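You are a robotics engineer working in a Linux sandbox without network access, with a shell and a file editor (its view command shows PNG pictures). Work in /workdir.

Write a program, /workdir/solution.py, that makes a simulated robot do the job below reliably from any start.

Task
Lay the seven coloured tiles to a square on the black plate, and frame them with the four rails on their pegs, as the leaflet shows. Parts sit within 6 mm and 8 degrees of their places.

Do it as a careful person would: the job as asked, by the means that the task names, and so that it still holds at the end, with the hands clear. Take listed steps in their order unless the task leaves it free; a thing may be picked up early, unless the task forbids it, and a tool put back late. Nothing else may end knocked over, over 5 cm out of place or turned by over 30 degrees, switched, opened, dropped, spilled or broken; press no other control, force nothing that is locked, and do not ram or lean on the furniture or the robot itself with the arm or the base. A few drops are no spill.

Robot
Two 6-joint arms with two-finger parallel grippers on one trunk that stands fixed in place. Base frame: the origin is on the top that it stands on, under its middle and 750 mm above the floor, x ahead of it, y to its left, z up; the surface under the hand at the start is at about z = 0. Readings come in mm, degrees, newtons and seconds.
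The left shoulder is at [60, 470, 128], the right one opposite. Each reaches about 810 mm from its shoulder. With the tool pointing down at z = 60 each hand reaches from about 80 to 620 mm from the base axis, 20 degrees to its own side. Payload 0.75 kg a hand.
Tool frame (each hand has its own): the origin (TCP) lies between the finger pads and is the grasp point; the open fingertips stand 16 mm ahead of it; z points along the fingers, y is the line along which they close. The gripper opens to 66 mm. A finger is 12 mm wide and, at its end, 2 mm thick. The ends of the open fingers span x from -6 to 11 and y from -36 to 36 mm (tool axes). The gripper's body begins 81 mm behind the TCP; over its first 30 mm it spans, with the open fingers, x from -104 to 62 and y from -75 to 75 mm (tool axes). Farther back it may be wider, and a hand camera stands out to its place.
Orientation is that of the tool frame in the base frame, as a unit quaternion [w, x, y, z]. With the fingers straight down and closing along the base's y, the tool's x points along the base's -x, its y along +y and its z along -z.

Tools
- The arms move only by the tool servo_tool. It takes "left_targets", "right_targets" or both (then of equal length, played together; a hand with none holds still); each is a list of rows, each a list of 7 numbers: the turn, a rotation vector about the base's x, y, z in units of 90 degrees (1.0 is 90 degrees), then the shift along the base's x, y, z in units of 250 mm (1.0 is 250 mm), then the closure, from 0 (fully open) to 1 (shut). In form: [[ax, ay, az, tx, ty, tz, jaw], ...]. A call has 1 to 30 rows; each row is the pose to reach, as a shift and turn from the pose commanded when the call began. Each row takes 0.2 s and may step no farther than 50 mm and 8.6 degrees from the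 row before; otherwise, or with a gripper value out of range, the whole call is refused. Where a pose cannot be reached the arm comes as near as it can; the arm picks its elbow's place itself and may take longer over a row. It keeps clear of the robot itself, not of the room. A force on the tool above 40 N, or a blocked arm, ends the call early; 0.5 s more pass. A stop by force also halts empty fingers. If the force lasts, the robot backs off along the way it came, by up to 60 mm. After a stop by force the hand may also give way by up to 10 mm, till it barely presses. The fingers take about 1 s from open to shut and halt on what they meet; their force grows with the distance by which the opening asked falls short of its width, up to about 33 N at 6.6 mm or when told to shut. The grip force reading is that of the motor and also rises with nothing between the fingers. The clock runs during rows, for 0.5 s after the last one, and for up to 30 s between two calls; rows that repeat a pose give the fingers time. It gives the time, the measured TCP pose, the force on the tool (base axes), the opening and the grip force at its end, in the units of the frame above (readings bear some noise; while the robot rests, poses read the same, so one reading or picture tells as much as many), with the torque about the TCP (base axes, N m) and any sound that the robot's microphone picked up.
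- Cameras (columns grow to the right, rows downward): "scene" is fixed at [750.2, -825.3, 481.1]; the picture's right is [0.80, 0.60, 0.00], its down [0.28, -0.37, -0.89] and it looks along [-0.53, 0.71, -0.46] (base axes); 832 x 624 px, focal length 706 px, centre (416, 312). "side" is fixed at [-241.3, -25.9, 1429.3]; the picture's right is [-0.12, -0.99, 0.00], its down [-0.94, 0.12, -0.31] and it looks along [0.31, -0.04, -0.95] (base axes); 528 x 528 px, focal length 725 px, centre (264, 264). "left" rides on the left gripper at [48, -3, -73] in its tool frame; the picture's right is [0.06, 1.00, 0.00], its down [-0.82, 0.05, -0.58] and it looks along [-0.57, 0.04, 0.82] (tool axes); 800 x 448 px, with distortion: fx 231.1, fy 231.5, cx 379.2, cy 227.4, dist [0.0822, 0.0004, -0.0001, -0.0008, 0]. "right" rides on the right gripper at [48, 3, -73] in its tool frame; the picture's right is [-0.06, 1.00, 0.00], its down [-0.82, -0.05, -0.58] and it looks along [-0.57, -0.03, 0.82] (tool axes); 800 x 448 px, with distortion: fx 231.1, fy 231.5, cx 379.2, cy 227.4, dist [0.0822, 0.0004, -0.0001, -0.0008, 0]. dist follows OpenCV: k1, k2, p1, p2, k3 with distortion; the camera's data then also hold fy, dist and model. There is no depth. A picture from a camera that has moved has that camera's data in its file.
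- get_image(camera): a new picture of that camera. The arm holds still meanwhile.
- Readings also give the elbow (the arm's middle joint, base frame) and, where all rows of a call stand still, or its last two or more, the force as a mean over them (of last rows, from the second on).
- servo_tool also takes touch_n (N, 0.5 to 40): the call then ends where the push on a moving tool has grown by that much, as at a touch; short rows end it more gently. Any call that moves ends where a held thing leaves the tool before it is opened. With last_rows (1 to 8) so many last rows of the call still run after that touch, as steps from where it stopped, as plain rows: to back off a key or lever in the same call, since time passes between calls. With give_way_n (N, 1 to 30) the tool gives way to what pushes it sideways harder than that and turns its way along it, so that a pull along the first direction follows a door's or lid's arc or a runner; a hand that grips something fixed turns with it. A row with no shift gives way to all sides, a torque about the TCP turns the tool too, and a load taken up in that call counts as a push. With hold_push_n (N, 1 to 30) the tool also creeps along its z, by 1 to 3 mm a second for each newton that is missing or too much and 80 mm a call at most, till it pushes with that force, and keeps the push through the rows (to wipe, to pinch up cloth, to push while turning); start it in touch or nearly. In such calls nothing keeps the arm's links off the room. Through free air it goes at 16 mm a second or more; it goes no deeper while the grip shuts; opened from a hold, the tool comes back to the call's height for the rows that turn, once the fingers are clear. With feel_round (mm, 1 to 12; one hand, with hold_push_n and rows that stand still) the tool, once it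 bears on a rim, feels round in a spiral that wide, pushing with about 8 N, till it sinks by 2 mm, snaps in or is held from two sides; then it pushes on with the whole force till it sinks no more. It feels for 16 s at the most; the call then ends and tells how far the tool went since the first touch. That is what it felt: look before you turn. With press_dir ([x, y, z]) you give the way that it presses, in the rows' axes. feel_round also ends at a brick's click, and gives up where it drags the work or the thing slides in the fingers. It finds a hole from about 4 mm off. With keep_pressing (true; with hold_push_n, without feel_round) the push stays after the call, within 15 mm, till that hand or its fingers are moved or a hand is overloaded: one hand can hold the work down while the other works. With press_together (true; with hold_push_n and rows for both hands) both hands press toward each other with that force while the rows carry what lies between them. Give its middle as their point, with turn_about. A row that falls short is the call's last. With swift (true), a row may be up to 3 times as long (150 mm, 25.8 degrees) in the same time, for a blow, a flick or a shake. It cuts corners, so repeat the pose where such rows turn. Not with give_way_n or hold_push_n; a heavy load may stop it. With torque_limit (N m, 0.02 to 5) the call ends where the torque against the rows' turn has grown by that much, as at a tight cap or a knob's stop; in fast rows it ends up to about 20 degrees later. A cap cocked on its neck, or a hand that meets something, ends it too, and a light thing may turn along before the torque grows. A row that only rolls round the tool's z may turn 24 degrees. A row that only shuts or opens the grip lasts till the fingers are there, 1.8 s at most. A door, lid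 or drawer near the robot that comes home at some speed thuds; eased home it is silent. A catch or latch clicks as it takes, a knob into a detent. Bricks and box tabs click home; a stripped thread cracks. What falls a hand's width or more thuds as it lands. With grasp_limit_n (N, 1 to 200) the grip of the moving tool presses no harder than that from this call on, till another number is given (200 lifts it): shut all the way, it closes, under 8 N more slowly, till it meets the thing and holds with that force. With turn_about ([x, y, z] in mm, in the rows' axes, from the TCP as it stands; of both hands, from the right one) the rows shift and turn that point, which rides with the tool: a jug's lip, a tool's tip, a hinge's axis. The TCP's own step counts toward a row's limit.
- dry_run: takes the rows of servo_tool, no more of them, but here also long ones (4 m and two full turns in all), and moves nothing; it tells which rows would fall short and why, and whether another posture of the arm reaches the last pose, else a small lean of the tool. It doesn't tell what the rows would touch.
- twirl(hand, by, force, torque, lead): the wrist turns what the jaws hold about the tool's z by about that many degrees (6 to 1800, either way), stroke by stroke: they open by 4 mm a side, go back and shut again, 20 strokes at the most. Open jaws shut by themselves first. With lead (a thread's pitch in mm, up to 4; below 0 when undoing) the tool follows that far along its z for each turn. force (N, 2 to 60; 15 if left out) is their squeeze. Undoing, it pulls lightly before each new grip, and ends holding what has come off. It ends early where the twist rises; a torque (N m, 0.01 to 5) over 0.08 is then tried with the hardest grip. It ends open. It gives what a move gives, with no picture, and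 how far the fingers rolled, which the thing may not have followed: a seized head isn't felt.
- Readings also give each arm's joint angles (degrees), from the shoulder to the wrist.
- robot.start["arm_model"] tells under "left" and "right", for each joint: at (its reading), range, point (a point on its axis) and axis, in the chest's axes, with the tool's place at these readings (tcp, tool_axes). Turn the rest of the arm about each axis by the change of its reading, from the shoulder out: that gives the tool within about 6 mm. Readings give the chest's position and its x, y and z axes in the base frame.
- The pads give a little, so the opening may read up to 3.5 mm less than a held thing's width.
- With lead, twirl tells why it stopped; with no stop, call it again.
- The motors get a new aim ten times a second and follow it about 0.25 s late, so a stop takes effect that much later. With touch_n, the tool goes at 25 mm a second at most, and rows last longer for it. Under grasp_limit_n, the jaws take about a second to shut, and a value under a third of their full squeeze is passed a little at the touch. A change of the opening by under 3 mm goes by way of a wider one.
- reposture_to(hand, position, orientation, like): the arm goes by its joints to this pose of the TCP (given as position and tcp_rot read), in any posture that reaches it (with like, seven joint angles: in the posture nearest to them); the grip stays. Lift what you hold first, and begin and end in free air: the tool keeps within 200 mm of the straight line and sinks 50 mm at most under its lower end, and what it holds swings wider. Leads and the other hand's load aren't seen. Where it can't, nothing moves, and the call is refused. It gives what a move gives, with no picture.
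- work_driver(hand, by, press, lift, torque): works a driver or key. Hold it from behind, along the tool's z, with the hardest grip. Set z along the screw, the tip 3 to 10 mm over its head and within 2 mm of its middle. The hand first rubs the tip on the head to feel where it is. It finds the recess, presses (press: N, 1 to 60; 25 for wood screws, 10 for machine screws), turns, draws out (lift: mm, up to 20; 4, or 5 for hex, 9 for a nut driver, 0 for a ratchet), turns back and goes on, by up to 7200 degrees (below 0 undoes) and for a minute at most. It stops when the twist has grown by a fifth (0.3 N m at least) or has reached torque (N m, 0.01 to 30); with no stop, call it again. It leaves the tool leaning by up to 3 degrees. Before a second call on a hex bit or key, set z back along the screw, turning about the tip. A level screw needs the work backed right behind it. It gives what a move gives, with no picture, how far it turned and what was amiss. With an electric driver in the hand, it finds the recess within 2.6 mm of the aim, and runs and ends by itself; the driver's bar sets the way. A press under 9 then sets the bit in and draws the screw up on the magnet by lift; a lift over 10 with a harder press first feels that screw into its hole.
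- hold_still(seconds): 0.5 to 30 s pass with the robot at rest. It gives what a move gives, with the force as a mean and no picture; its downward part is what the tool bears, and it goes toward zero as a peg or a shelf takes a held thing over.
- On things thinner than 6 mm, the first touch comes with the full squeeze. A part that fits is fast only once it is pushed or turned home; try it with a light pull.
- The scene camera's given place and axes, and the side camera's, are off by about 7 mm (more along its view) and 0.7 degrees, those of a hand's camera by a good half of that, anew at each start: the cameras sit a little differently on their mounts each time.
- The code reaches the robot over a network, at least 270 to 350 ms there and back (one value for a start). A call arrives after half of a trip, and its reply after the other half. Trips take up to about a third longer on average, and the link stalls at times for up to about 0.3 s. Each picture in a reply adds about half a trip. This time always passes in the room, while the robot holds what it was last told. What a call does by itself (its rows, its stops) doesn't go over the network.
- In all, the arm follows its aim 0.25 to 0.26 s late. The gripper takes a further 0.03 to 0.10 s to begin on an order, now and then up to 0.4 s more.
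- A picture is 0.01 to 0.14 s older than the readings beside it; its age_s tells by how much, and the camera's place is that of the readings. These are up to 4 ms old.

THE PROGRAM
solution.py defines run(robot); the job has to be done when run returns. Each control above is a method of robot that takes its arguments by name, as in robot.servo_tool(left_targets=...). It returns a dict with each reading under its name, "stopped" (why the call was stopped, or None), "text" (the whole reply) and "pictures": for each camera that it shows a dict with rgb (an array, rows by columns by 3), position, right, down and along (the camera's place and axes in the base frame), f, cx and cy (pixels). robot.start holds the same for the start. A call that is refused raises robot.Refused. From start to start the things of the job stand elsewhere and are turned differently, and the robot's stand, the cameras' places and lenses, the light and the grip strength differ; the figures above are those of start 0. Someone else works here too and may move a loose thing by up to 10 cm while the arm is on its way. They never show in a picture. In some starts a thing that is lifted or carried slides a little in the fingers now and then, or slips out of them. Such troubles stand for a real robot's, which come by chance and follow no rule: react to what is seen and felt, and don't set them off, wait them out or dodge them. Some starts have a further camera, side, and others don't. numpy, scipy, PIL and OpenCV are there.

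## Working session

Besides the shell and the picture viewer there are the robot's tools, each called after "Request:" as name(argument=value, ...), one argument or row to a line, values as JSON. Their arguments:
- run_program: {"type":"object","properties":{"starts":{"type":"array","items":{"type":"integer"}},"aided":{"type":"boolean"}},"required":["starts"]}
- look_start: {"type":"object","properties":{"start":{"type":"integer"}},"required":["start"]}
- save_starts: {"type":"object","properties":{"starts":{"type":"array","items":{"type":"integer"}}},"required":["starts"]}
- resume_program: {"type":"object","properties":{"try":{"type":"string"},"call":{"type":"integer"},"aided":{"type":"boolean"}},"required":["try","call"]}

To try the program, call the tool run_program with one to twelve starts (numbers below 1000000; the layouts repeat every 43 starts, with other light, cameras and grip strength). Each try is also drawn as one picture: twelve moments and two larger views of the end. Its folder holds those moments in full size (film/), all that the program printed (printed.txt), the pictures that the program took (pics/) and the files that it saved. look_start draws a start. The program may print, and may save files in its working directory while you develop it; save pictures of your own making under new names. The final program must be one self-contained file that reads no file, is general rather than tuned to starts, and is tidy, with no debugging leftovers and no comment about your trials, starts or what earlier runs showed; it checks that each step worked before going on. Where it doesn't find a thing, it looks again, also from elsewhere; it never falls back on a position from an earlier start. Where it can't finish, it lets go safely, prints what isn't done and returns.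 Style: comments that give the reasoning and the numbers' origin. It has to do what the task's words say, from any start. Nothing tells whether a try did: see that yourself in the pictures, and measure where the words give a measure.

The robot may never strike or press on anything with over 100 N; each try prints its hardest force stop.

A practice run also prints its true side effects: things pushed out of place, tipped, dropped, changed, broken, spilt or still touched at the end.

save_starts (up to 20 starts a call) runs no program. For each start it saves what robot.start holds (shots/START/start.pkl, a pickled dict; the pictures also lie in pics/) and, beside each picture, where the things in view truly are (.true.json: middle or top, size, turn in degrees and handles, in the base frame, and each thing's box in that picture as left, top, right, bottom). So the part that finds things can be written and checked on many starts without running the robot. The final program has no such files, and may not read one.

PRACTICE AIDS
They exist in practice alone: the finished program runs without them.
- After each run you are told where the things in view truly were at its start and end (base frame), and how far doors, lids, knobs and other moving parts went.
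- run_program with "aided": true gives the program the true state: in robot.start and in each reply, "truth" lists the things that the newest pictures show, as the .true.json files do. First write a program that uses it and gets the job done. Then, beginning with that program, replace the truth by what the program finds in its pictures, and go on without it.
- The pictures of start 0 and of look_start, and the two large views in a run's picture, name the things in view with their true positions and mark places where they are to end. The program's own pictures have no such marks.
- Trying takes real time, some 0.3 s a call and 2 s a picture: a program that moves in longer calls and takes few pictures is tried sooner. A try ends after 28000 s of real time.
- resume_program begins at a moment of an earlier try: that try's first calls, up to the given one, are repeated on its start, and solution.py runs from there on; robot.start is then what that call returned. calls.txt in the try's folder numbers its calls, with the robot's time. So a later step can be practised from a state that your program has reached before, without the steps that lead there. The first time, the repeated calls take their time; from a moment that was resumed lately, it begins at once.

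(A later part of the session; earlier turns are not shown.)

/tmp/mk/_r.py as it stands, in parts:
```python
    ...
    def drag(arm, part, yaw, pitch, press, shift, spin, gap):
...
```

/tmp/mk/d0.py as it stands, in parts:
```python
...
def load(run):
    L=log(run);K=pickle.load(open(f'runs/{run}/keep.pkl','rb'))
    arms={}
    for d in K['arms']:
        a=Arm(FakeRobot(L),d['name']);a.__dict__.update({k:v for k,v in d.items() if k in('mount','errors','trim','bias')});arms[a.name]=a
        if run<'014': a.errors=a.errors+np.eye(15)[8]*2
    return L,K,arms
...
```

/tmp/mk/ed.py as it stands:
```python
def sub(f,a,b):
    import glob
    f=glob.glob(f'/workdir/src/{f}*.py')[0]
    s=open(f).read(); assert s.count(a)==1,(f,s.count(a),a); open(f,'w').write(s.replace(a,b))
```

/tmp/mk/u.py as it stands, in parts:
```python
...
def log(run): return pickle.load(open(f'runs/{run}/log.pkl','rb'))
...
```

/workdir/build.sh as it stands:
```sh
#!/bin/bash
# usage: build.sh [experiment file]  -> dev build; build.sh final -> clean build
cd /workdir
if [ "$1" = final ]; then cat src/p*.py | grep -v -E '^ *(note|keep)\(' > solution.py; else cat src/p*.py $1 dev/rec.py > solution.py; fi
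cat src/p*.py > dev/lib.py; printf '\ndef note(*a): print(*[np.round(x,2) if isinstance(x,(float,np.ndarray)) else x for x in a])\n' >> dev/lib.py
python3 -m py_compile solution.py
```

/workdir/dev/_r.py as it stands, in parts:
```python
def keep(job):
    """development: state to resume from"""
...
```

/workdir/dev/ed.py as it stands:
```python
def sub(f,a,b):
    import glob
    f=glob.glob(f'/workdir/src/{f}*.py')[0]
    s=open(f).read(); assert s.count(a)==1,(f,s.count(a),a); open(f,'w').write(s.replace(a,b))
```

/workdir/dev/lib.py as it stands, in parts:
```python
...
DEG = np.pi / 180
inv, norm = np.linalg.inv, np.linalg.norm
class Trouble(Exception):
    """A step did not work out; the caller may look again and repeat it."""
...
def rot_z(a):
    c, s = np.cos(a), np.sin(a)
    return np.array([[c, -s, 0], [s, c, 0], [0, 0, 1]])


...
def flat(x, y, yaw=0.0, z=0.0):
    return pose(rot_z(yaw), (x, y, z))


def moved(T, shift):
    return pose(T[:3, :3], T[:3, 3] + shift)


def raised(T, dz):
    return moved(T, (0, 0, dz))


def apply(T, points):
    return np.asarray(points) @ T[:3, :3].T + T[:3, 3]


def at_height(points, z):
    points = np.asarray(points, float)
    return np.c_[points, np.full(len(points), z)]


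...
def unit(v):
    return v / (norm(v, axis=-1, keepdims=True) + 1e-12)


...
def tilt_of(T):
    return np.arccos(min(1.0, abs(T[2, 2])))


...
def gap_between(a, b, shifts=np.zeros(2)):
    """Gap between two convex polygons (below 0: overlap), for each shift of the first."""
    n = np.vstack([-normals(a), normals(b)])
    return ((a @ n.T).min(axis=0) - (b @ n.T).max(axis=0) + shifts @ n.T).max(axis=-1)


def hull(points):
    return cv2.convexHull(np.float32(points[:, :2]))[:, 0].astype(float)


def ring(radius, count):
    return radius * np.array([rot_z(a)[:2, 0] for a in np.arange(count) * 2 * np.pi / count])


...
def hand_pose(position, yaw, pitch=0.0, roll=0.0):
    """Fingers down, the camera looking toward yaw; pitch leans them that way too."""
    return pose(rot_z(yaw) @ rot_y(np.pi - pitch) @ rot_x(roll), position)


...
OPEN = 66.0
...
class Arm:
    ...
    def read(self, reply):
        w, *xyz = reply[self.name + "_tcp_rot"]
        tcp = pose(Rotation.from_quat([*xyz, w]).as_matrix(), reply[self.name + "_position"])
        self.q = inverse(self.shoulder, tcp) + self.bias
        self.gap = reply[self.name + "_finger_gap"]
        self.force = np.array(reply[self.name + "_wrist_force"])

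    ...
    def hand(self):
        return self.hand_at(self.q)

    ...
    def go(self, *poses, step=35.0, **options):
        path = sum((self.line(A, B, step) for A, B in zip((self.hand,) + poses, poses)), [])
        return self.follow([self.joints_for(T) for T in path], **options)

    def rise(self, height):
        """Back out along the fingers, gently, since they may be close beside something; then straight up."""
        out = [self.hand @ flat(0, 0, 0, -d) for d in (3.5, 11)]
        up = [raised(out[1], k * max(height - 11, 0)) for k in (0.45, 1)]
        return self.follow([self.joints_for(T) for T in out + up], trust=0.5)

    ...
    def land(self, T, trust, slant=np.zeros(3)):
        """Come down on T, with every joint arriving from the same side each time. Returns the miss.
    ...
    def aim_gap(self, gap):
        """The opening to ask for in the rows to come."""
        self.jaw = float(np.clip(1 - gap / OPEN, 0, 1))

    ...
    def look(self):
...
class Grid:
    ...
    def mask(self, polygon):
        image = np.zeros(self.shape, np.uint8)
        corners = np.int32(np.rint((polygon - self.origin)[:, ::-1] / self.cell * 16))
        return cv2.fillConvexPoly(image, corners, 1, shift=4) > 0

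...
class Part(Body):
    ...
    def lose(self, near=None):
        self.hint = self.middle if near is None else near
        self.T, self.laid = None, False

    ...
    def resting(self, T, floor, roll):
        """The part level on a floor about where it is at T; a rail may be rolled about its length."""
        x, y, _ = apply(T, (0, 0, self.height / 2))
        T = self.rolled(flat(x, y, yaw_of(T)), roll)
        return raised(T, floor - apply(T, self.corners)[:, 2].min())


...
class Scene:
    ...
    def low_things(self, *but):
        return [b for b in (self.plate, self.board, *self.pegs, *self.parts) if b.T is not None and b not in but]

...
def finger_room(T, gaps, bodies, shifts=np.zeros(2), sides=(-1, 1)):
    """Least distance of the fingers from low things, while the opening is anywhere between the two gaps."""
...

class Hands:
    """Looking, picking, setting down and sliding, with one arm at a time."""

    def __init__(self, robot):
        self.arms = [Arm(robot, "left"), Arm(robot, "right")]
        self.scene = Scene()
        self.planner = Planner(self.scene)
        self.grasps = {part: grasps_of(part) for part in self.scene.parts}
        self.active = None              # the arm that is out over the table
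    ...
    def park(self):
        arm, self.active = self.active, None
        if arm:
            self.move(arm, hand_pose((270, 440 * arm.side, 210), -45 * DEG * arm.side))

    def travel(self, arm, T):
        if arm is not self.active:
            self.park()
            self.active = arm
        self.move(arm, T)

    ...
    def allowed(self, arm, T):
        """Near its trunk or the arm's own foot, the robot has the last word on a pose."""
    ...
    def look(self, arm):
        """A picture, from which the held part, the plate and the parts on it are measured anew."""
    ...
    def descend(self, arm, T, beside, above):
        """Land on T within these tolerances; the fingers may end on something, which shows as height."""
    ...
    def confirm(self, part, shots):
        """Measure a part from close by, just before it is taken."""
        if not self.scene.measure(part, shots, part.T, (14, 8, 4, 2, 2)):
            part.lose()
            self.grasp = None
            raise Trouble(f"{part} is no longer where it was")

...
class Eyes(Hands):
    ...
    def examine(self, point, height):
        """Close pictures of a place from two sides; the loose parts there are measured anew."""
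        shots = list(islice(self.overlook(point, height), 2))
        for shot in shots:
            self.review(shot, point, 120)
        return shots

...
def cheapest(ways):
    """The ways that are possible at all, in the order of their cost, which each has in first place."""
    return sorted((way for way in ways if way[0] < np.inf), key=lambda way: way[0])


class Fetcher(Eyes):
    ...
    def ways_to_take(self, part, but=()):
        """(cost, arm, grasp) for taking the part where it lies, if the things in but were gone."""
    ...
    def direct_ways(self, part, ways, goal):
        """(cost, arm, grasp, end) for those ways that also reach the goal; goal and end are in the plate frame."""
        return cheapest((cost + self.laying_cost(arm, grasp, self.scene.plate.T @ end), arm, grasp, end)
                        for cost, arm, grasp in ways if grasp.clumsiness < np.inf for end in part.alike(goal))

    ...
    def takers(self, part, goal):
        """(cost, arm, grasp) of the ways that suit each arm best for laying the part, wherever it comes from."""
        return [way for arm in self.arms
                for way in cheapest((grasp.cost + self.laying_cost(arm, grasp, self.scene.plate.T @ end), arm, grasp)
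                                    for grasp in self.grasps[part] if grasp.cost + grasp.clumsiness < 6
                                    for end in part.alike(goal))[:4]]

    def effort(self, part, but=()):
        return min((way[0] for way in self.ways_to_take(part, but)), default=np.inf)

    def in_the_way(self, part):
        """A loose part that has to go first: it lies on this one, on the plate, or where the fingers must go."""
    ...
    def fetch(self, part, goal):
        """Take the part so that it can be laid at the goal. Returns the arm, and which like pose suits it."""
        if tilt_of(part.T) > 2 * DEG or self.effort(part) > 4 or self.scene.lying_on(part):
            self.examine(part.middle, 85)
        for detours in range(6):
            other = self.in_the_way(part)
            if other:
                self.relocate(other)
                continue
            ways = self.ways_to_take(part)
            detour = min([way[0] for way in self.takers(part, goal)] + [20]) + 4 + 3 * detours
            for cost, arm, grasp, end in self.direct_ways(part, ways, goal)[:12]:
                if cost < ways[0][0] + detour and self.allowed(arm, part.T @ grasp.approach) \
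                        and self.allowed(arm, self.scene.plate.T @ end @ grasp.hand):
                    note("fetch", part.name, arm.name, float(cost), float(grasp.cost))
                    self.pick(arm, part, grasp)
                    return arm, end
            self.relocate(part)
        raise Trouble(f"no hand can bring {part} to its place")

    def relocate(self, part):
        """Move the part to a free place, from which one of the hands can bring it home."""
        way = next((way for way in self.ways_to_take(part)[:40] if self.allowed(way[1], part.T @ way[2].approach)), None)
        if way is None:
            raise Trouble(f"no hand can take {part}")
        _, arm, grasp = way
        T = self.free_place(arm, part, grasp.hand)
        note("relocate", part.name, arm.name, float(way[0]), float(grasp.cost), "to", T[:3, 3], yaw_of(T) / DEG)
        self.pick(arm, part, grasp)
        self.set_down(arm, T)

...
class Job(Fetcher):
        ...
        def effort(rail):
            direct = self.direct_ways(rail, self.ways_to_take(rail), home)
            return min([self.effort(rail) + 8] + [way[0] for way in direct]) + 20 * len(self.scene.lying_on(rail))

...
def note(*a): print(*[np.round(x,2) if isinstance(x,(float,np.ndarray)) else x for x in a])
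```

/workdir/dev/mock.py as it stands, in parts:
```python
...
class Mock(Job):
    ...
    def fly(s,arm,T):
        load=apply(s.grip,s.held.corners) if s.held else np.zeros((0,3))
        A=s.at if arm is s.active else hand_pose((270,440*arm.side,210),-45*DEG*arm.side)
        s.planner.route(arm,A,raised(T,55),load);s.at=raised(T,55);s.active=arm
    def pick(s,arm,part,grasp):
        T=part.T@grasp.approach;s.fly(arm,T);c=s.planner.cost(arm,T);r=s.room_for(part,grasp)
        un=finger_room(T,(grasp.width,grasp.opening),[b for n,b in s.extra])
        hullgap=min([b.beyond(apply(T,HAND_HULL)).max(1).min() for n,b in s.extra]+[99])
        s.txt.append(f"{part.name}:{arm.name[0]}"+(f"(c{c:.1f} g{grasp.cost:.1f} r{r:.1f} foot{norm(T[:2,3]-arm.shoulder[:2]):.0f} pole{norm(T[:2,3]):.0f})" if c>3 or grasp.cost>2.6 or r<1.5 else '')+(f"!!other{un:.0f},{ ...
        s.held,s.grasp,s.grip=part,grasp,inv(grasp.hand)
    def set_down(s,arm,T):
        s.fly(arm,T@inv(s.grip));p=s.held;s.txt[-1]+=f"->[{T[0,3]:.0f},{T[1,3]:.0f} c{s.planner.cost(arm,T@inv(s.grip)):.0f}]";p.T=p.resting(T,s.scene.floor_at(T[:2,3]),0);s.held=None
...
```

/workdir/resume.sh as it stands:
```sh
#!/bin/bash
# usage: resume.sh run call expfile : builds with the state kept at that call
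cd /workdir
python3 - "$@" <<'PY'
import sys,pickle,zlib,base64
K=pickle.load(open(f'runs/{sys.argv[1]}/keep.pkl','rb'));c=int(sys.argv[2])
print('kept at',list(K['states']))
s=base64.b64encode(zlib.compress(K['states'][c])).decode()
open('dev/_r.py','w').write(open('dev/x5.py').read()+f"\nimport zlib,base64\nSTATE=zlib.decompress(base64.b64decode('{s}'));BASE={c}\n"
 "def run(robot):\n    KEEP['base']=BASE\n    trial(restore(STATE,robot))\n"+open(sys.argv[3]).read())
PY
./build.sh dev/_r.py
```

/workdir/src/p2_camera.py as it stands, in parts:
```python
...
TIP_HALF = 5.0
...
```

```bash
cd /workdir && echo $PYTHONPATH; (timeout 560 python3 dev/mock.py $(seq 0 21) > /tmp/m1.txt 2>&1 & timeout 560 python3 dev/mock.py $(seq 22 42) > /tmp/m2.txt 2>&1; wait); cat /tmp/m1.txt /tmp/m2.txt
```

```text
0 19s rail:r rail:r pink:l blue:l->[190,30 c0] blue:r yellow:r->[190,30 c0] yellow:l orange:l red:r purple:l green:r rail:r rail:r
1 20s rail:r rail:r pink:l blue:l->[190,-70 c0] blue:r yellow:r(c5.1 g0.0 r8.4 foot168 pole408) orange:l red:r purple:l green:l rail:r rail:r
2 25s rail:r->[202,30 c0] rail:l rail:r pink:l blue:l yellow:l orange:l red:r purple:l green:l rail:r!!other15,2->[202,55 c0] rail:l rail:r(c5.2 g0.0 r9.7 foot479 pole583)
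3 34s rail:r rail:r orange:l->[252,155 c0] pink:l blue:l yellow:r(c3.1 g2.0 r-9.0 foot474 pole121)->[152,68 c0] yellow:l orange:l red:r purple:l green:l(c0.0 g3.1 r4.8 foot450 pole89)->[278,168 c0] green:l rail:r->[152,68 c0] rail:l rail:r
4 36s rail:r->[202,55 c0] rail:l rail:r pink:l blue:l yellow:r->[190,55 c0] yellow:l orange:l red:r purple:l green:l rail:r->[202,55 c0] rail:l rail:l(c3.7 g1.0 r6.4 foot426 pole102)->[202,68 c0] rail:l
5 no truth 'frame plate'
6 28s rail:r->[202,55 c0] rail:l rail:r pink:l(c4.2 g0.0 r8.4 foot163 pole433) blue:l yellow:l orange:l red:r purple:l green:l rail:r->[202,80 c0] rail:l rail:r
7 14s rail:r->[202,55 c0] rail:l rail:r pink:l blue:l yellow:l TROUBLE no hand can take the orange tile
8 23s rail:r rail:r pink:l blue:l yellow:r purple:l->[240,118 c0] orange:l red:r(c6.6 g0.0 r8.4 foot162 pole352) purple:l green:l rail:r rail:r
9 35s rail:r rail:r pink:l blue:l->[128,118 c0] blue:l yellow:r->[140,92 c1] yellow:l orange:l red:r purple:l green:l rail:r->[152,68 c0] rail:l rail:r->[152,-82 c0] rail:r
10 24s rail:r rail:r pink:l blue:l->[165,-82 c0] blue:r yellow:l orange:l red:r purple:l green:l rail:r rail:r
11 30s rail:r->[202,55 c0] rail:l rail:r pink:l blue:l yellow:r->[190,55 c0] yellow:l orange:l red:r purple:l green:l rail:r->[202,55 c0] rail:l rail:r
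12 23s rail:r rail:r pink:l->[128,80 c0] pink:r blue:l->[128,80 c0] blue:r yellow:l orange:l red:r purple:l green:r rail:r rail:r
13 24s rail:r rail:r pink:l->[228,68 c0] pink:r blue:l->[228,68 c0] blue:r yellow:l(c3.3 g3.1 r4.8 foot448 pole115)->[265,55 c0] yellow:l orange:l red:r(c5.9 g0.3 r8.4 foot147 pole381) purple:l green:l rail:r rail:r(c4.4 g0.0 r7.7 foot310 pole558)
14 29s rail:l rail:r pink:l blue:l yellow:r->[202,55 c0] yellow:l orange:l red:r purple:l green:l rail:r->[202,55 c0] rail:l rail:r(c4.5 g3.5 r20.0 foot502 pole563)->[202,-20 c0] rail:r
15 22s rail:r rail:r pink:l blue:l->[190,-70 c0] blue:r yellow:r!!other0,6 orange:l red:r purple:l green:l rail:r rail:r->[202,-32 c0] rail:l
16 26s rail:l rail:r pink:l blue:l yellow:r->[190,55 c0] yellow:l orange:l red:r purple:l green:l rail:r->[202,55 c0] rail:l rail:r
17 no truth 'frame plate'
18 34s rail:r->[202,30 c0] rail:l rail:r pink:l blue:l yellow:r->[190,55 c0] yellow:l orange:l red:r purple:l green:l rail:r->[202,55 c0] rail:l rail:r(c0.0 g0.0 r1.3 foot498 pole394)->[207,-20 c4] rail:r
19 39s rail:r->[202,30 c0] rail:l rail:r pink:l(c0.2 g3.1 r4.8 foot165 pole321)->[340,230 c0] pink:l blue:l yellow:l orange:l red:r purple:l rail:r->[302,-58 c0] green:r->[178,68 c0] green:l rail:l rail:r
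20 32s rail:r->[202,-20 c0] rail:l rail:r pink:l blue:l yellow:l orange:l red:r purple:l green:l rail:r->[202,55 c0] rail:l rail:r
22 24s rail:l rail:r pink:l blue:l yellow:l orange:l red:r purple:l green:l rail:r->[202,55 c0] rail:l rail:r
23 26s rail:r->[202,30 c0] rail:l rail:r!!other7,-2 pink:l blue:l yellow:r->[202,68 c0] yellow:l orange:l red:r purple:l green:l rail:r->[202,55 c0] rail:l rail:r(c3.7 g1.0 r20.0 foot480 pole522)
24 21s rail:l rail:r pink:l blue:l yellow:l orange:l red:r purple:l green:l rail:r->[181,-30 c4] rail:l rail:r
25 19s rail:r rail:r pink:l(c4.2 g0.0 r8.4 foot181 pole329) blue:l yellow:r->[140,80 c0] yellow:l orange:l red:r purple:l green:l rail:r(c3.2 g0.0 r20.0 foot487 pole440)->[152,68 c0] rail:l rail:r
26 32s rail:r->[165,-45 c0] rail:l rail:r pink:l(c4.7 g0.0 r8.4 foot176 pole387) blue:l yellow:l orange:l(c3.4 g3.1 r4.8 foot548 pole670)->[190,42 c0] orange:l red:r purple:l green:l rail:r->[202,42 c0] rail:l rail:l->[202,68 c0] rail:l
27 39s rail:r->[202,18 c0] rail:l rail:r pink:l blue:l->[178,18 c0] blue:r yellow:r->[190,55 c0] yellow:l orange:l red:r purple:l green:l rail:r->[202,55 c0] rail:l rail:r(c4.0 g1.0 r20.0 foot536 pole609)->[202,-20 c0] rail:r
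28 25s rail:r rail:r pink:l blue:l yellow:r->[140,80 c0] yellow:l orange:l red:r(c6.4 g0.3 r8.4 foot171 pole303) purple:l green:l rail:r->[152,68 c0] rail:l rail:r
29 26s rail:l rail:r pink:l blue:l yellow:r->[202,55 c0] yellow:l orange:l(c0.0 g0.0 r-12.9 foot259 pole357) red:r purple:l green:l rail:r->[202,55 c0] rail:l rail:r
30 42s rail:r->[202,55 c0] rail:l rail:r->[202,55 c0] rail:l pink:l(c4.4 g0.0 r8.4 foot157 pole365) blue:l yellow:l orange:l red:r->[190,55 c0] red:l purple:l green:l rail:r->[190,68 c0] rail:l rail:r->[202,55 c0] rail:l
31 35s rail:r->[202,42 c0] rail:l rail:r pink:l blue:l yellow:r->[190,68 c0] yellow:l orange:l red:r(c3.4 g0.3 r8.4 foot315 pole173) purple:l green:l rail:r->[202,55 c0] rail:l rail:l->[202,68 c0] rail:l
32 21s rail:r rail:r pink:l blue:l->[190,-70 c0] blue:r yellow:l orange:l red:r purple:l green:l rail:r rail:r(c3.6 g0.0 r20.0 foot460 pole608)
33 34s rail:r->[202,55 c0] rail:l rail:r pink:l blue:l(c3.4 g0.0 r8.4 foot480 pole631) yellow:r->[190,55 c0] yellow:l orange:l red:r purple:l green:l rail:r->[202,55 c0] rail:l rail:r
34 no truth 'frame plate'
35 37s rail:r->[165,-70 c0] rail:l rail:r pink:l blue:l yellow:r->[202,68 c0] yellow:l purple:l->[290,168 c0] orange:l red:r purple:l green:l rail:r->[202,55 c0] rail:l rail:r(c0.5 g4.1 r20.0 foot479 pole554)->[202,-20 c0] rail:r
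36 32s rail:r->[202,55 c0] rail:l rail:r pink:l blue:l yellow:r->[202,55 c0] yellow:l orange:l red:l purple:l green:l rail:r->[202,55 c0] rail:l rail:r
37 23s rail:r rail:r pink:l blue:l->[190,18 c0] blue:r yellow:l orange:l red:r purple:l green:l rail:r rail:r(c4.4 g1.0 r6.4 foot142 pole340)->[202,-32 c0] rail:l
38 28s rail:r->[165,-45 c0] rail:l rail:r pink:l blue:l yellow:l orange:l red:r purple:l green:l rail:r->[202,55 c0] rail:l rail:r
39 31s rail:r rail:r pink:l blue:l yellow:r->[140,80 c0] yellow:l orange:l(c0.0 g3.1 r4.8 foot499 pole592)->[252,155 c0] orange:l red:r purple:l green:l rail:r->[152,68 c0] rail:l rail:r(c0.0 g3.5 r20.0 foot338 pole145)->[152,-82 c0] rail:r
40 35s rail:r->[202,30 c0] rail:l rail:r pink:l blue:l yellow:r->[190,55 c0] yellow:l purple:l->[278,168 c0] orange:l red:r purple:l green:l rail:r->[202,55 c0] rail:l rail:r
41 18s rail:r rail:r pink:l blue:l->[178,-58 c0] blue:r yellow:r orange:l red:r purple:l green:l rail:r rail:r(c3.7 g1.0 r20.0 foot564 pole711)
```

```bash
cd /workdir && cat > /tmp/e.py <<'EOF'
import sys; sys.path.insert(0,'dev')
from ed import sub
sub('p8','''    def push(self, arm, tip, stroke):''','''    def drag(self, arm, part, tip, shift):
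        """Press the shut fingers on the part, at tip of its frame, and draw it along by the shift."""
        arm.aim_gap(0)
        self.travel(arm, raised(part.T @ tip, 55))
        self.confirm(part, [self.look(arm)])
        start = part.T @ tip
        arm.land(raised(start, 16), 1.0)
        miss = arm.land(start, 0.0)
        stopped = arm.go(start, start, start, start, moved(start, shift), step=5, hold_push_n=4, trust=0.5)
        note("  dragged", miss, arm.hand[:3, 3] - start[:3, 3], shift, arm.force, stopped)
        arm.rise(45)
        arm.aim_gap(OPEN)
        part.T = moved(part.T, shift)

    def push(self, arm, tip, stroke):''')
sub('pa','''    def free_place(self, arm, part, hand):''','''    def draw_out(self, part):
        """Drag a part that the fingers cannot get round toward a place where they can."""
        scene, cost = self.scene, self.planner.cost
        presses = []
        for arm, yaw, pitch in product(self.arms, np.arange(0, 360, 15) * DEG, (0, 12, -12, 25, -25)):
            # A slanted fingertip touches with its lower corner.
            tip = hand_pose((0, 0, part.height), yaw, pitch * DEG) @ flat(-np.sign(pitch) * TIP_HALF, 0)
            presses.append((cost(arm, part.T @ tip) + abs(pitch) / 8, arm, tip))
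        plain = [grasp for grasp in self.grasps[part] if grasp.cost < 0.1]

        def ease(shift):
            T = moved(part.T, shift)
            return min(30, *(cost(arm, T @ grasp.hand) for arm in self.arms for grasp in plain)) + norm(shift) / 50

        shifts = cheapest((ease(shift), shift) for length in (30, 60, 90) for shift in at_height(ring(length, 16), 0)
                          if scene.can_slide(part, shift))
        for (_, shift), (_, arm, tip) in product(shifts[:4], cheapest(presses)[:8]):
            if cost(arm, moved(part.T @ tip, shift)) < np.inf and self.allowed(arm, part.T @ tip):
                note("drag", part.name, arm.name, float(cost(arm, part.T @ tip)), tilt_of(tip) / DEG, shift, float(ease(shift)))
                return self.drag(arm, part, tip, shift)
        raise Trouble(f"no hand can get at {part}")

    def free_place(self, arm, part, hand):''')
sub('p6','''    def free_places(self, part, yaw):''','''    def can_slide(self, part, shift):
        """Whether the part, slid by the shift, meets nothing that is known and ends on the bare table."""
        swept = hull(np.vstack([part.footprint, part.footprint + shift[:2]]))
        bottom = apply(part.T, part.corners)[:, 2].min()
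        return self.known[self.grid.mask(part.footprint + shift[:2])].mean() > 0.95 and all(
            gap_between(part.footprint, body.footprint, shift[:2]) > 10
            and (body.top < bottom + 1 or gap_between(swept, body.footprint) > min(gap_between(part.footprint, body.footprint), 4) - 0.5)
            for body in self.low_things(part))

    def free_places(self, part, yaw):''')
EOF
python3 /tmp/e.py; cat > dev/t5.py <<'EOF'
def trial(job):
    for name in NAMES:
        part=job.scene.tiles[name]
        try:
            job.examine(part.middle,85)
            note('effort',float(job.effort(part)))
            job.draw_out(part)
            job.examine(part.middle,85)
            note('effort after',float(job.effort(part)),part.middle)
        except Trouble as e: note('TROUBLE',e)
    job.park()
EOF
(cat dev/t5.py; echo "NAMES=['pink']") > dev/t5a.py; ./resume.sh 025_start21 67 dev/t5a.py; grep -n "finger\|TIP_HALF" src/p2_camera.py | head -20; for r in 3 7 13; do python3 -c "
import pickle;print($r,list(pickle.load(open('runs/025_start$r/keep.pkl','rb'))['states']))"; done
```

```text
kept at [68, 98, 150, 178, 208, 231, 254, 394, 532, 670, 808]
5:# the two fingertips' ends. Finger outline (x, y beyond the pad, z), measured in it:
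7:TIP_HALF = 5.0
14:def finger_edges(gap, side):
50:        """Take the camera's place and the fingers' shadow from the arm's present calibration."""
55:            e = self.pixels(apply(inv(self.arm.mount), finger_edges(self.gap, side)))
56:            # Past the measured edges the finger is taken as wide as the picture and as long.
82:        """Which points are in the picture, with no finger and none of these bodies in front of them."""
161:    """The camera's pose in the hand frame, from the outlines of the dark fingers."""
171:                for (a, b), last, outward in zip(finger_edges(shot.gap, side), (0.5, 0.85, 0.7), outwards):
178:        raise Trouble("the fingers are not where the hand camera should see them")
3 [68, 109, 136, 161, 190, 216, 253, 282, 335, 400, 493, 539, 555, 581, 609, 625, 654]
7 [68, 158, 187, 214, 242, 268, 296, 324, 346, 1232]
13 [68, 96, 123, 171, 200, 225, 270, 311, 339, 354, 379, 414, 437, 450, 473, 495, 524, 568, 623, 654, 681, 750, 762, 791, 813, 840]Traceback (most recent call last):
  File "<stdin>", line 4, in <module>
KeyError: 67
```

```bash
cd /workdir && ./resume.sh 025_start21 68 dev/t5a.py
```

```text
kept at [68, 98, 150, 178, 208, 231, 254, 394, 532, 670, 808]
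```

Request:
resume_program(
  try="025_start21",
  call=68,
)

```text
start 21: the program ran to its end; ended at 193 s after 20 calls; force stops 0; side effects: none; picture: runs/026_start21/film.png
truly, at the start (base frame, mm): frame rail middle [275.0, -113.0, 14.0], turned -3.0 degrees; frame rail middle [149.0, 52.0, 6.0], turned -99.0 degrees; frame rail middle [395.0, -98.0, 16.0], turned -79.0 degrees; frame rail middle [473.0, -197.0, 16.0], turned -70.0 degrees; large triangle tile middle [215.0, 417.0, 3.0], turned -119.0 degrees; large triangle tile middle [425.0, 407.0, 3.0], turned 140.0 degrees; small triangle tile middle [207.0, -183.0, 3.0], turned -19.0 degrees; small triangle tile middle [230.0, 284.0, 3.0], turned 33.0 degrees; parallelogram tile middle [109.0, -145.0, 3.0], turned 32.0 degrees; medium triangle tile middle [343.0, 281.0, 3.0], turned -87.0 degrees; square tile middle [166.0, 196.0, 3.0], turned -73.0 degrees; rail board middle [390.0, -110.0, 5.0], turned -90.0 degrees; frame plate middle [330.0, 125.0, 11.0], turned -90.0 degrees; tangram leaflet middle [605.0, 123.0, 133.0], turned -90.0 degrees; colour reader middle [300.0, -325.0, 14.0], turned -90.0 degrees; colour reader switch middle [335.0, -367.0, 33.0], turned to -12.0 degrees (shut -12.0, open 12.0)
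truly, at the end (base frame, mm): frame rail middle [275.0, -113.0, 14.0], turned -3.0 degrees; frame rail middle [149.0, 52.0, 6.0], turned -99.0 degrees; frame rail middle [395.0, -98.0, 16.0], turned -79.0 degrees; frame rail middle [473.0, -197.0, 16.0], turned -70.0 degrees; large triangle tile middle [222.0, 414.0, 3.0], turned -119.0 degrees; large triangle tile middle [425.0, 407.0, 3.0], turned 140.0 degrees; small triangle tile middle [207.0, -183.0, 3.0], turned -19.0 degrees; small triangle tile middle [230.0, 284.0, 3.0], turned 33.0 degrees; parallelogram tile middle [109.0, -145.0, 3.0], turned 32.0 degrees; medium triangle tile middle [343.0, 281.0, 3.0], turned -87.0 degrees; square tile middle [166.0, 196.0, 3.0], turned -73.0 degrees; read button middle [266.0, -367.0, 34.0], slid to -0.0 (shut 0.0, open 3.0); timer start button middle [230.0, -489.0, 28.0], slid to -0.0 (shut 0.0, open 3.0); colour reader switch middle [335.0, -367.0, 33.0], turned to -12.0 degrees (shut -12.0, open 12.0); puzzle timer middle [245.0, -510.0, 11.0], turned -90.0 degrees; colour reader middle [300.0, -325.0, 14.0], turned -90.0 degrees
truly, parts that move: colour reader switch turns from -12 (shut) to 12 (open) degrees: -12 at the start, -12 to -12 on the way, -12 at the end; read button slides from 0 (shut) to 3 (open) mm: -0 at the start, -0 to -0 on the way, -0 at the end; turntable switch turns from -12 (shut) to 12 (open) degrees: -12 at the start, -12 to -12 on the way, -12 at the end; timer start button slides from 0 (shut) to 3 (open) mm: -0 at the start, -0 to -0 on the way, -0 at the end
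```

```bash
cd /workdir; cat runs/026_start21/notes.txt | cut -c1-220; cat dev/cl.py | head -30; cat runs/026_start21/calls.txt | tail -22 | cut -c1-200
```

```text
[1] move left [271.18 283.19  85.  ] 120.0 1 miss [-2.22  1.08 -1.4 ] None
[4] move left [326.08 488.09  85.  ] -150.0 1 miss [ 0.28 -2.15  2.05] None
[5]   measure pink [194.35 415.56  -0.25] 22.21 tilt 0.07 0.95 0.72 [0.67 0.95 0.95]
[5]   measure orange [217.71 288.11  -0.23] 174.62 tilt 0.01 1.0 0.5 [0.7  1.   0.98]
[5]   measure pink [195.28 411.86   0.17] 21.91 tilt 0.02 0.93 0.84 [0.63 0.93 0.93]
[5]   measure orange [217.28 282.63   0.32] 174.24 tilt 0.03 1.0 1.22 [0.7 1.  1. ]
[5] effort 4.77
[6] drag pink left 1.03 12.0 [ 83.15 -34.44   0.  ] 1.88
[7] move left [190.79 413.78  61.21] -23.1 1 miss [ 0.19  2.89 -0.78] None
[8]   measure pink [196.19 413.99  -0.26] 22.41 tilt 0.01 1.0 0.25 [0.7 1.  1. ]
[12]   dragged [-0.61 -0.42  0.08] [ 83.18 -35.96  -2.42] [ 83.15 -34.44   0.  ] [-4.5  1.8 -0.1] None
[15] move left [309.34 327.58  85.  ] 120.0 1 miss [-0.6  -0.52  0.51] None
[18] move left [331.3  409.55  85.  ] -150.0 1 miss [-0.57  0.26 -2.32] None
[19]   measure pink [279.34 379.55   0.  ] 22.41 tilt 0.0 0.0 5.87 [-0.3  0.   0. ]
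[19]   measure blue [421.7  426.21  -0.44] 11.49 tilt 0.06 0.98 0.63 [0.68 0.98 0.98]
[19]   measure orange [217.19 287.38   0.06] 174.28 tilt 0.01 0.98 0.58 [0.68 0.98 0.98]
[19]   measure purple [341.33 286.98   0.03] 144.17 tilt 0.0 1.0 0.2 [0.7 1.  1. ]
[19]   measure pink [279.34 379.55   0.  ] 22.41 tilt 0.0 0.0 5.87 [-0.3  0.   0. ]
[19]   measure blue [422.42 424.71   0.01] 11.63 tilt 0.0 1.0 0.49 [0.7 1.  1. ]
[19]   measure orange [217.39 284.74   0.19] 174.13 tilt 0.02 0.98 0.99 [0.7  0.98 0.98]
[19]   measure purple [342.14 284.18   0.07] 144.78 tilt 0.0 1.0 0.97 [0.65 1.   1.  ]
[19] effort after 0.08 [279.34 379.55   2.24]
[20] move left [270. 440. 210.] -45.0 1 miss [0.51 0.41 0.66] None
[20] real 70.55 cpu 1.26
from u import *
L=log(sys.argv[1]);arm=sys.argv[2]
for i in range(int(sys.argv[3]),int(sys.argv[4])+1):
    n,k,r=L[i]
    if n=='servo_tool':
        rows=np.array(k.get(arm+'_targets',[[0]*7]))
        print(i,len(rows),'last',rows[-1]*[90,90,90,250,250,250,1],'t',r['clock'],'pos',r[arm+'_position'],'F',r[arm+'_wrist_force'],'gap',r[arm+'_finger_gap'],r[arm+'_grip_force'],r['stopped'],r.get('sound',''))
    else: print(i,n)
67 134.1 s servo_tool
68 135.8 s servo_tool
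69 140.4 s servo_tool
70 140.9 s get_image
71 146.0 s servo_tool
72 150.7 s servo_tool
73 151.1 s get_image
74 152.1 s dry_run
75 156.8 s servo_tool
76 157.1 s get_image
77 160.3 s servo_tool
78 163.2 s servo_tool
79 168.1 s servo_tool
80 169.6 s servo_tool
81 171.4 s servo_tool
82 176.3 s servo_tool
83 177.7 s servo_tool
84 178.1 s get_image
85 183.2 s servo_tool
86 187.9 s servo_tool
87 188.3 s get_image
88 192.8 s servo_tool
```

```bash
cd /workdir && python3 dev/cl.py 026_start21 left 9 13; python3 - <<'EOF'
import sys; sys.path.insert(0,'dev')
from u import *
L=log('026_start21')
for i in (10,11,12): print(i, L[i][1].keys(), L[i][2]['text'][:700],'\n')
EOF
```

```text
9 10 last [  0.22  -1.1    0.94   5.14  -0.72 -38.55   1.  ] t 160.3 pos [198.3, 408.6, 37.6] F [0.4, -0.4, -1.7] gap 0.0 25.8 None 
10 10 last [ -0.08   0.29  -0.15  -0.53   0.7  -16.93   1.  ] t 163.2 pos [197.0, 408.9, 20.9] F [-5.4, 2.3, 7.0] gap 0.0 25.4 None 
11 20 last [ -0.02   0.02   0.19  72.75 -28.58   1.31   1.  ] t 168.1 pos [256.9, 384.5, 16.0] F [-20.8, 8.1, 27.8] gap 0.0 26.2 None 
12 3 last [-0.01  0.   -0.01 13.18 -5.28  0.06  1.  ] t 169.6 pos [281.2, 374.3, 18.3] F [-4.5, 1.8, -0.1] gap 0.0 25.3 None 
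13 4 last [-0.61 -0.92 -0.15  2.54 -2.09 48.24  1.  ] t 171.4 pos [283.0, 373.0, 60.6] F [0.0, 0.7, -4.9] gap 0.0 25.4 None 
10 dict_keys(['left_targets']) clock: 163.2
left_position: [197.0, 408.9, 20.9]
left_tcp_rot: [-0.1, 0.17, 0.98, 0.009]
left_wrist_force: [-5.4, 2.3, 7.0]
left_moment: [0.04, -0.12, -0.03]
left_finger_gap: 0.0
left_grip_force: 25.4
left_joint angles: [22.0, -14.5, 0.0, 150.8, 1.8, 55.3, 1.1]
left_elbow: [43.9, 477.1, 432.9]
right_position: [271.7, -443.6, 229.2]
right_tcp_rot: [0.006, -0.363, 0.932, -0.006]
right_wrist_force: [0.5, -0.6, -1.1]
right_moment: [0.01, -0.04, -0.02]
right_finger_gap: 66.0
right_grip_force: 0.0
right_joint angles: [7.6, -28.2, 0.0, 116.7, -0.5, 90.8, -35.0]
right_elbow: [-28.9, -482.0, 421.0]
left joints allow a turn about the tool's z of: [170.0, -170.0]
chest position: [-0.1, 0.1, 128.0]
ches 

11 dict_keys(['left_targets', 'hold_push_n']) clock: 168.1
left_position: [256.9, 384.5, 16.0]
left_tcp_rot: [-0.118, 0.167, 0.979, 0.011]
left_wrist_force: [-20.8, 8.1, 27.8]
left_moment: [0.11, 0.16, 0.03]
left_finger_gap: 0.0
left_grip_force: 26.2
left_joint angles: [22.0, -0.7, 0.0, 137.5, 2.0, 56.8, 1.3]
left_elbow: [112.1, 449.2, 428.9]
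right_position: [271.7, -443.8, 229.1]
right_tcp_rot: [0.006, -0.363, 0.932, -0.006]
right_wrist_force: [0.1, 0.1, 0.2]
right_moment: [-0.01, -0.04, -0.01]
right_finger_gap: 66.0
right_grip_force: 0.0
right_joint angles: [7.6, -28.2, 0.0, 116.7, -0.5, 90.8, -35.0]
right_elbow: [-28.9, -482.0, 421.0]
left joints allow a turn about the tool's z of: [170.0, -170.0]
chest position: [-0.1, 0.1, 128.0]
c 

12 dict_keys(['left_targets', 'hold_push_n']) clock: 169.6
left_position: [281.2, 374.3, 18.3]
left_tcp_rot: [-0.1, 0.167, 0.981, 0.007]
left_wrist_force: [-4.5, 1.8, -0.1]
left_moment: [-0.04, -0.19, -0.02]
left_finger_gap: 0.0
left_grip_force: 25.3
left_joint angles: [22.0, 1.7, 0.0, 133.3, 2.0, 56.5, 1.3]
left_elbow: [123.9, 443.8, 426.1]
right_position: [271.6, -443.8, 229.1]
right_tcp_rot: [0.006, -0.363, 0.932, -0.006]
right_wrist_force: [0.3, 0.5, -1.3]
right_moment: [0.02, -0.02, 0.02]
right_finger_gap: 66.0
right_grip_force: 0.0
right_joint angles: [7.6, -28.2, 0.0, 116.7, -0.5, 90.8, -35.0]
right_elbow: [-29.0, -482.2, 420.1]
left joints allow a turn about the tool's z of: [170.0, -170.0]
chest position: [-0.1, 0.1, 128.0]
che 
```

```bash
cd /workdir && cat > /tmp/e.py <<'EOF'
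import sys,re; sys.path.insert(0,'dev')
from ed import sub
def cut(f,start,end,new):
    import glob
    f=glob.glob(f'/workdir/src/{f}*.py')[0]; s=open(f).read()
    i=s.index(start); j=s.index(end,i); open(f,'w').write(s[:i]+new+s[j:])
cut('p8','    def drag(self','    def push(self','''    def rake(self, arm, part, fork, shift):
        """Set the parted fingertips down behind the part, at fork from its centre, and draw it along by the shift."""
        self.travel(arm, raised(moved(fork, part.middle * (1, 1, 0)), 55))
        self.confirm(part, [self.look(arm)])
        arm.aim_gap(FORK)
        start = moved(fork, part.middle * (1, 1, 0))
        self.descend(arm, start, 2.5, 1.8)
        stopped = arm.go(moved(start, shift + FORK_PLAY * unit(shift)), step=6, trust=0.5)
        note("  raked", arm.hand[:3, 3] - start[:3, 3], shift, arm.force, stopped)
        arm.rise(45)
        arm.aim_gap(OPEN)
        part.lose(part.middle + shift)      # it turns on the way

''')
sub('p8','''class Hands:''','''FORK, FORK_PLAY = 20.0, 4.0     # for raking: an opening that no tile passes, and how far behind it the fingers land


class Hands:''')
cut('pa','    def draw_out(self','    def free_place(self','''    def draw_out(self, part, limit):
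        """Rake a part that the fingers cannot get round toward where they can, if that costs less than the limit."""
        scene, cost = self.scene, self.planner.cost
        plain = [grasp for grasp in self.grasps[part] if grasp.cost < 0.1]
        others, centre = scene.low_things(part), part.middle * (1, 1, 0)
        ways = []
        for heading, length in product(np.arange(0, 360, 15) * DEG, (40, 70, 100)):
            shift = rot_z(heading) @ (length, 0, 0)
            if not scene.can_slide(part, shift):
                continue
            then = min(20, *(cost(arm, moved(part.T, shift) @ grasp.hand) for arm in self.arms for grasp in plain))
            for flip, pitch in product((0, np.pi), (0, 12, -12, 25, -25, 38, -38)):
                height = apply(part.T, part.corners)[:, 2].min() + 0.8 + TIP_HALF * abs(np.sin(pitch * DEG))
                forks = (hand_pose(rot_z(heading) @ (-back, 0, max(height, 0.8)), heading + flip, pitch * DEG)
                         for back in range(12, 100, 2))
                fork = next(T for T in forks if finger_room(moved(T, centre), (FORK, FORK), [part]) > FORK_PLAY)
                start = moved(fork, centre)
                if min(finger_room(moved(start, k * shift), (FORK, FORK), others) for k in (0, 0.3, 0.6, 1)) > 2:
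                    ways += [(max(cost(arm, start), cost(arm, moved(start, shift))) + abs(pitch) / 25 + length / 70 + then,
                              arm, fork, shift) for arm in self.arms]
        for effort, arm, fork, shift in cheapest(ways)[:20]:
            if effort < limit and self.allowed(arm, moved(fork, centre)):
                note("rake", part.name, arm.name, float(effort), tilt_of(fork) / DEG, fork[:3, 3], shift)
                self.rake(arm, part, fork, shift)
                self.search(part)
                return True
        return False

''')
cut('pa','        for detours in range(6):','        T = self.free_place(arm, part, grasp.hand)','''        for detours in range(7):
            limit = 7 + 2 * detours         # a grasp that costs more is only the last choice
            other = self.in_the_way(part)
            if other:
                self.relocate(other, limit)
                continue
            ways = [way for way in self.ways_to_take(part) if way[0] < limit]
            detour = min([way[0] for way in self.takers(part, goal)] + [20]) + 4 + 3 * detours
            for cost, arm, grasp, end in self.direct_ways(part, ways, goal)[:12]:
                if cost < ways[0][0] + detour and self.allowed(arm, part.T @ grasp.approach) \\
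                        and self.allowed(arm, self.scene.plate.T @ end @ grasp.hand):
                    note("fetch", part.name, arm.name, float(cost), float(grasp.cost))
                    self.pick(arm, part, grasp)
                    return arm, end
            self.relocate(part, limit)
        raise Trouble(f"no hand can bring {part} to its place")

    def relocate(self, part, limit):
        """Move the part to a free place, from which one of the hands can bring it home."""
        cost, arm, grasp = next((way for way in self.ways_to_take(part)[:40]
                                 if self.allowed(way[1], part.T @ way[2].approach)), (np.inf, None, None))
        if cost > limit and self.draw_out(part, cost + 2):
            return
        if arm is None:
            raise Trouble(f"no hand can take {part}")
''')
sub('pa','float(way[0]), float(grasp.cost), "to"','float(cost), float(grasp.cost), "to"')
s=open('dev/mock.py').read()
s=s.replace("    def set_down(s,arm,T):","""    def rake(s,arm,part,fork,shift):
        T=moved(fork,part.middle*(1,1,0));s.fly(arm,T)
        s.txt.append(f"RAKE {part.name}:{arm.name[0]} c{s.planner.cost(arm,T):.1f} tilt{tilt_of(fork)/DEG:.0f} {np.round(shift[:2])}");part.T=part.resting(moved(part.T,shift),0,0)
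    def search(s,part): pass
    def set_down(s,arm,T):""")
open('dev/mock.py','w').write(s)
EOF
python3 /tmp/e.py; ./build.sh dev/x5.py; (timeout 560 python3 dev/mock.py 3 7 21 > /tmp/m1.txt 2>&1 & timeout 560 python3 dev/mock.py 29 42 13 > /tmp/m2.txt 2>&1; wait); cat /tmp/m1.txt /tmp/m2.txt; cat dev/w.py
```

```text
3 31s rail:r rail:r orange:l->[252,155 c0] pink:l blue:l yellow:r(c3.1 g2.0 r-9.0 foot474 pole121)->[152,68 c0] yellow:l orange:l red:r purple:l green:l(c0.0 g3.1 r4.8 foot450 pole89)->[278,168 c0] green:l rail:r->[152,68 c0] rail:l rail:r
/workdir/dev/lib.py:1090: RuntimeWarning: Mean of empty slice.
  return self.known[self.grid.mask(part.footprint + shift[:2])].mean() > 0.95 and all(
numpy/_core/_methods.py:144: RuntimeWarning: invalid value encountered in scalar divide
  ret = ret.dtype.type(ret / rcount)
7 25s rail:r->[202,55 c0] rail:l rail:r pink:l blue:l yellow:l RAKE orange:l c2.3 tilt25 [ 0. 70.] orange:l red:r purple:l green:l rail:r->[202,55 c0] rail:l rail:r
21 39s rail:l rail:r->[228,-20 c0] rail:l pink:l(c1.6 g3.1 r4.8 foot140 pole455)->[190,105 c0] pink:l blue:l yellow:r->[190,42 c0] yellow:l orange:l red:r->[190,55 c0] red:l purple:l green:l rail:r->[190,68 c0] rail:l rail:r->[202,55 c0] rail:l
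29 28s rail:l rail:r pink:l blue:l yellow:r->[202,55 c0] yellow:l orange:l(c0.0 g0.0 r-12.9 foot259 pole357)->[190,80 c0] orange:l red:r purple:l green:l rail:r->[202,55 c0] rail:l rail:r
42 13s rail:l rail:r pink:l blue:l yellow:l orange:l red:r purple:l green:l rail:l(c3.9 g1.5 r17.1 foot617 pole465) rail:r
13 19s rail:r rail:r pink:l->[228,68 c0] pink:r blue:l->[228,68 c0] blue:r yellow:l(c3.3 g3.1 r4.8 foot448 pole115)->[265,55 c0] yellow:l orange:l red:r(c5.9 g0.3 r8.4 foot147 pole381) purple:l green:l rail:r rail:r(c4.4 g0.0 r7.7 foot310 pole558)
from v import *
lib.note=lambda *a:None
job=state(sys.argv[1],int(sys.argv[2]));p=job.scene.tiles[sys.argv[3]]
for c,arm,g in job.ways_to_take(p)[:int(sys.argv[4])]:
    T=p.T@g.approach
    print(round(c,1),arm.name,'g',round(g.cost,1),'w',round(g.width),T[:3,3],'yaw',round(yaw_of(T@DOWN)/DEG),'axis',T[:3,2],'r',round(norm(T[:2,3]-arm.shoulder[:2])),'waist',round(norm(apply(T,HAND_WAIST)[:, :2] - arm.shoulder[:2], axis=1).min()),arm.joints_for(T)/DEG)
```

```bash
cd /workdir && grep -n "yellow\|green" runs/025_start3/notes.txt | grep -v "laid\|inspected" | head -40 | cut -c1-200; echo; grep -n "orange" runs/025_start29/notes.txt | grep -v "laid\|inspected" | head -20 | cut -c1-200; cat dev/show.py dev/v.py
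```

```text
49:[54]   measure yellow [112.33   3.73   5.69] -90.52 tilt 6.18 0.99 0.51 [0.69 0.63 0.67]
50:[54] spot yellow 0.79 [112.45   3.49   8.18] 6.18
58:[54]   measure green [88.33 23.31  0.96] 70.1 tilt 0.03 1.0 0.45 [0.7 1.  1. ]
59:[54] spot green 0.7 [88.33 23.3   3.46] 0.03

51:[54]   measure orange [226.48 275.26   2.32] -126.48 tilt 0.03 0.78 0.39 [0.63 0.78 0.78]
52:[54] spot orange 0.62 [226.48 275.26   4.82] 0.03
476:[306]   measure orange [225.48 275.38   2.42] -126.59 tilt 3.83 0.98 1.21 [0.92 0.86 0.86]
479:[306]   measure orange [226.77 278.     0.18] -125.84 tilt 4.52 1.0 1.6 [0.94 0.94 0.9  0.9 ]
485:[309]   measure orange [226.96 275.63   3.07] -125.65 tilt 2.59 1.0 0.32 [0.94 0.94 0.56 0.56]
496:[324] fetch orange left 0.58 0.0
498:[326]   measure orange [225.87 280.13   0.03] -128.74 tilt 0.0 1.0 0.29 [0.7 0.7 1.  1. ]
500:[328]   measure orange [225.99 280.69   0.46] -128.73 tilt 0.01 1.0 0.26 [0.7 1.  1. ]
504:[334]   held orange [-0.57  0.62 -0.18  0.21  0.01  0.23] 1.0 1.0 gap 30.1
506:[336]   held orange [-0.58  0.66 -0.18  0.27  0.01  0.24] 1.0 1.0 gap 30.1
516:[338]   held orange [-0.58  0.67 -0.16  0.29 -0.01  0.26] 1.0 1.0 gap 30.1
550:[349]   measure orange [303.27  70.97  13.96] -0.55 tilt 0.05 0.86 0.26 [0.57 0.86 0.86 0.89]
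621:[376]   measure orange [309.6   74.59  14.57] 2.12 tilt 0.04 0.94 0.27 [0.64 0.94 0.93 0.23]
633:[376] nudge orange 0 left 0.69 0.0 at -1.5 from [4.44 3.51 0.57 2.4 ]
667:[390]   measure orange [304.04  69.45  14.82] 0.07 tilt 0.02 1.0 0.22 [0.7  1.   1.   1.03]
741:[416]   measure orange [304.11  69.43  14.96] 0.1 tilt 0.02 1.0 0.21 [0.7  1.   1.   1.03]
821:[442]   measure orange [304.15  69.44  14.96] 0.09 tilt 0.02 1.0 0.21 [0.7  1.   1.   1.03]
877:[457]   measure orange [304.16  69.42  14.83] 0.11 tilt 0.02 1.0 0.21 [0.7  1.   1.   1.03]
991:[484]   measure orange [306.59  68.71  14.7 ] 0.15 tilt 0.03 0.98 0.23 [0.39 0.79 0.98 1.01]
1046:[498]   measure orange [307.01  69.23  14.58] -0.12 tilt 0.01 0.98 0.23 [0.66 0.98 0.98 1.01]
# usage: show.py run i j k ...  (call numbers of pictures; negative = from the end)
from u import *
L=log(sys.argv[1]);P=[i for i,e in enumerate(L) if e[0]=='get_image']
idx=[P[int(a)] if int(a)<0 else min(P,key=lambda p:abs(p-int(a))) for a in sys.argv[2:]];print(idx)
sheet([pic(L[i])['rgb'][:330,130:630] for i in idx],min(3,len(idx)),1)
from d0 import *
import lib
exec(open('dev/x5.py').read())
def state(run,call=None):
    K=pickle.load(open(f'runs/{run}/keep.pkl','rb'))['states']
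    c=max(k for k in K if call is None or k<=call) if call is None or min(K)<=call else min(K)
    return restore(K[c],None)
def vshot(L,job,i): return shot(L,{a.name:a for a in job.arms},i)
def crop(sh,draws,c,half=110,k=2):
    im=cv2.resize(sh.rgb,None,fx=k,fy=k,interpolation=cv2.INTER_CUBIC)
    for p,T in draws: draw(im,sh,p,T,k=k)
    cs,_=cv2.findContours(cv2.resize(sh.clear,None,fx=k,fy=k),cv2.RETR_LIST,cv2.CHAIN_APPROX_NONE);cv2.drawContours(im,cs,-1,(0,255,255),1)
    return cv2.getRectSubPix(im,(2*half*k,2*half*k),(c[0]*k,c[1]*k))
```

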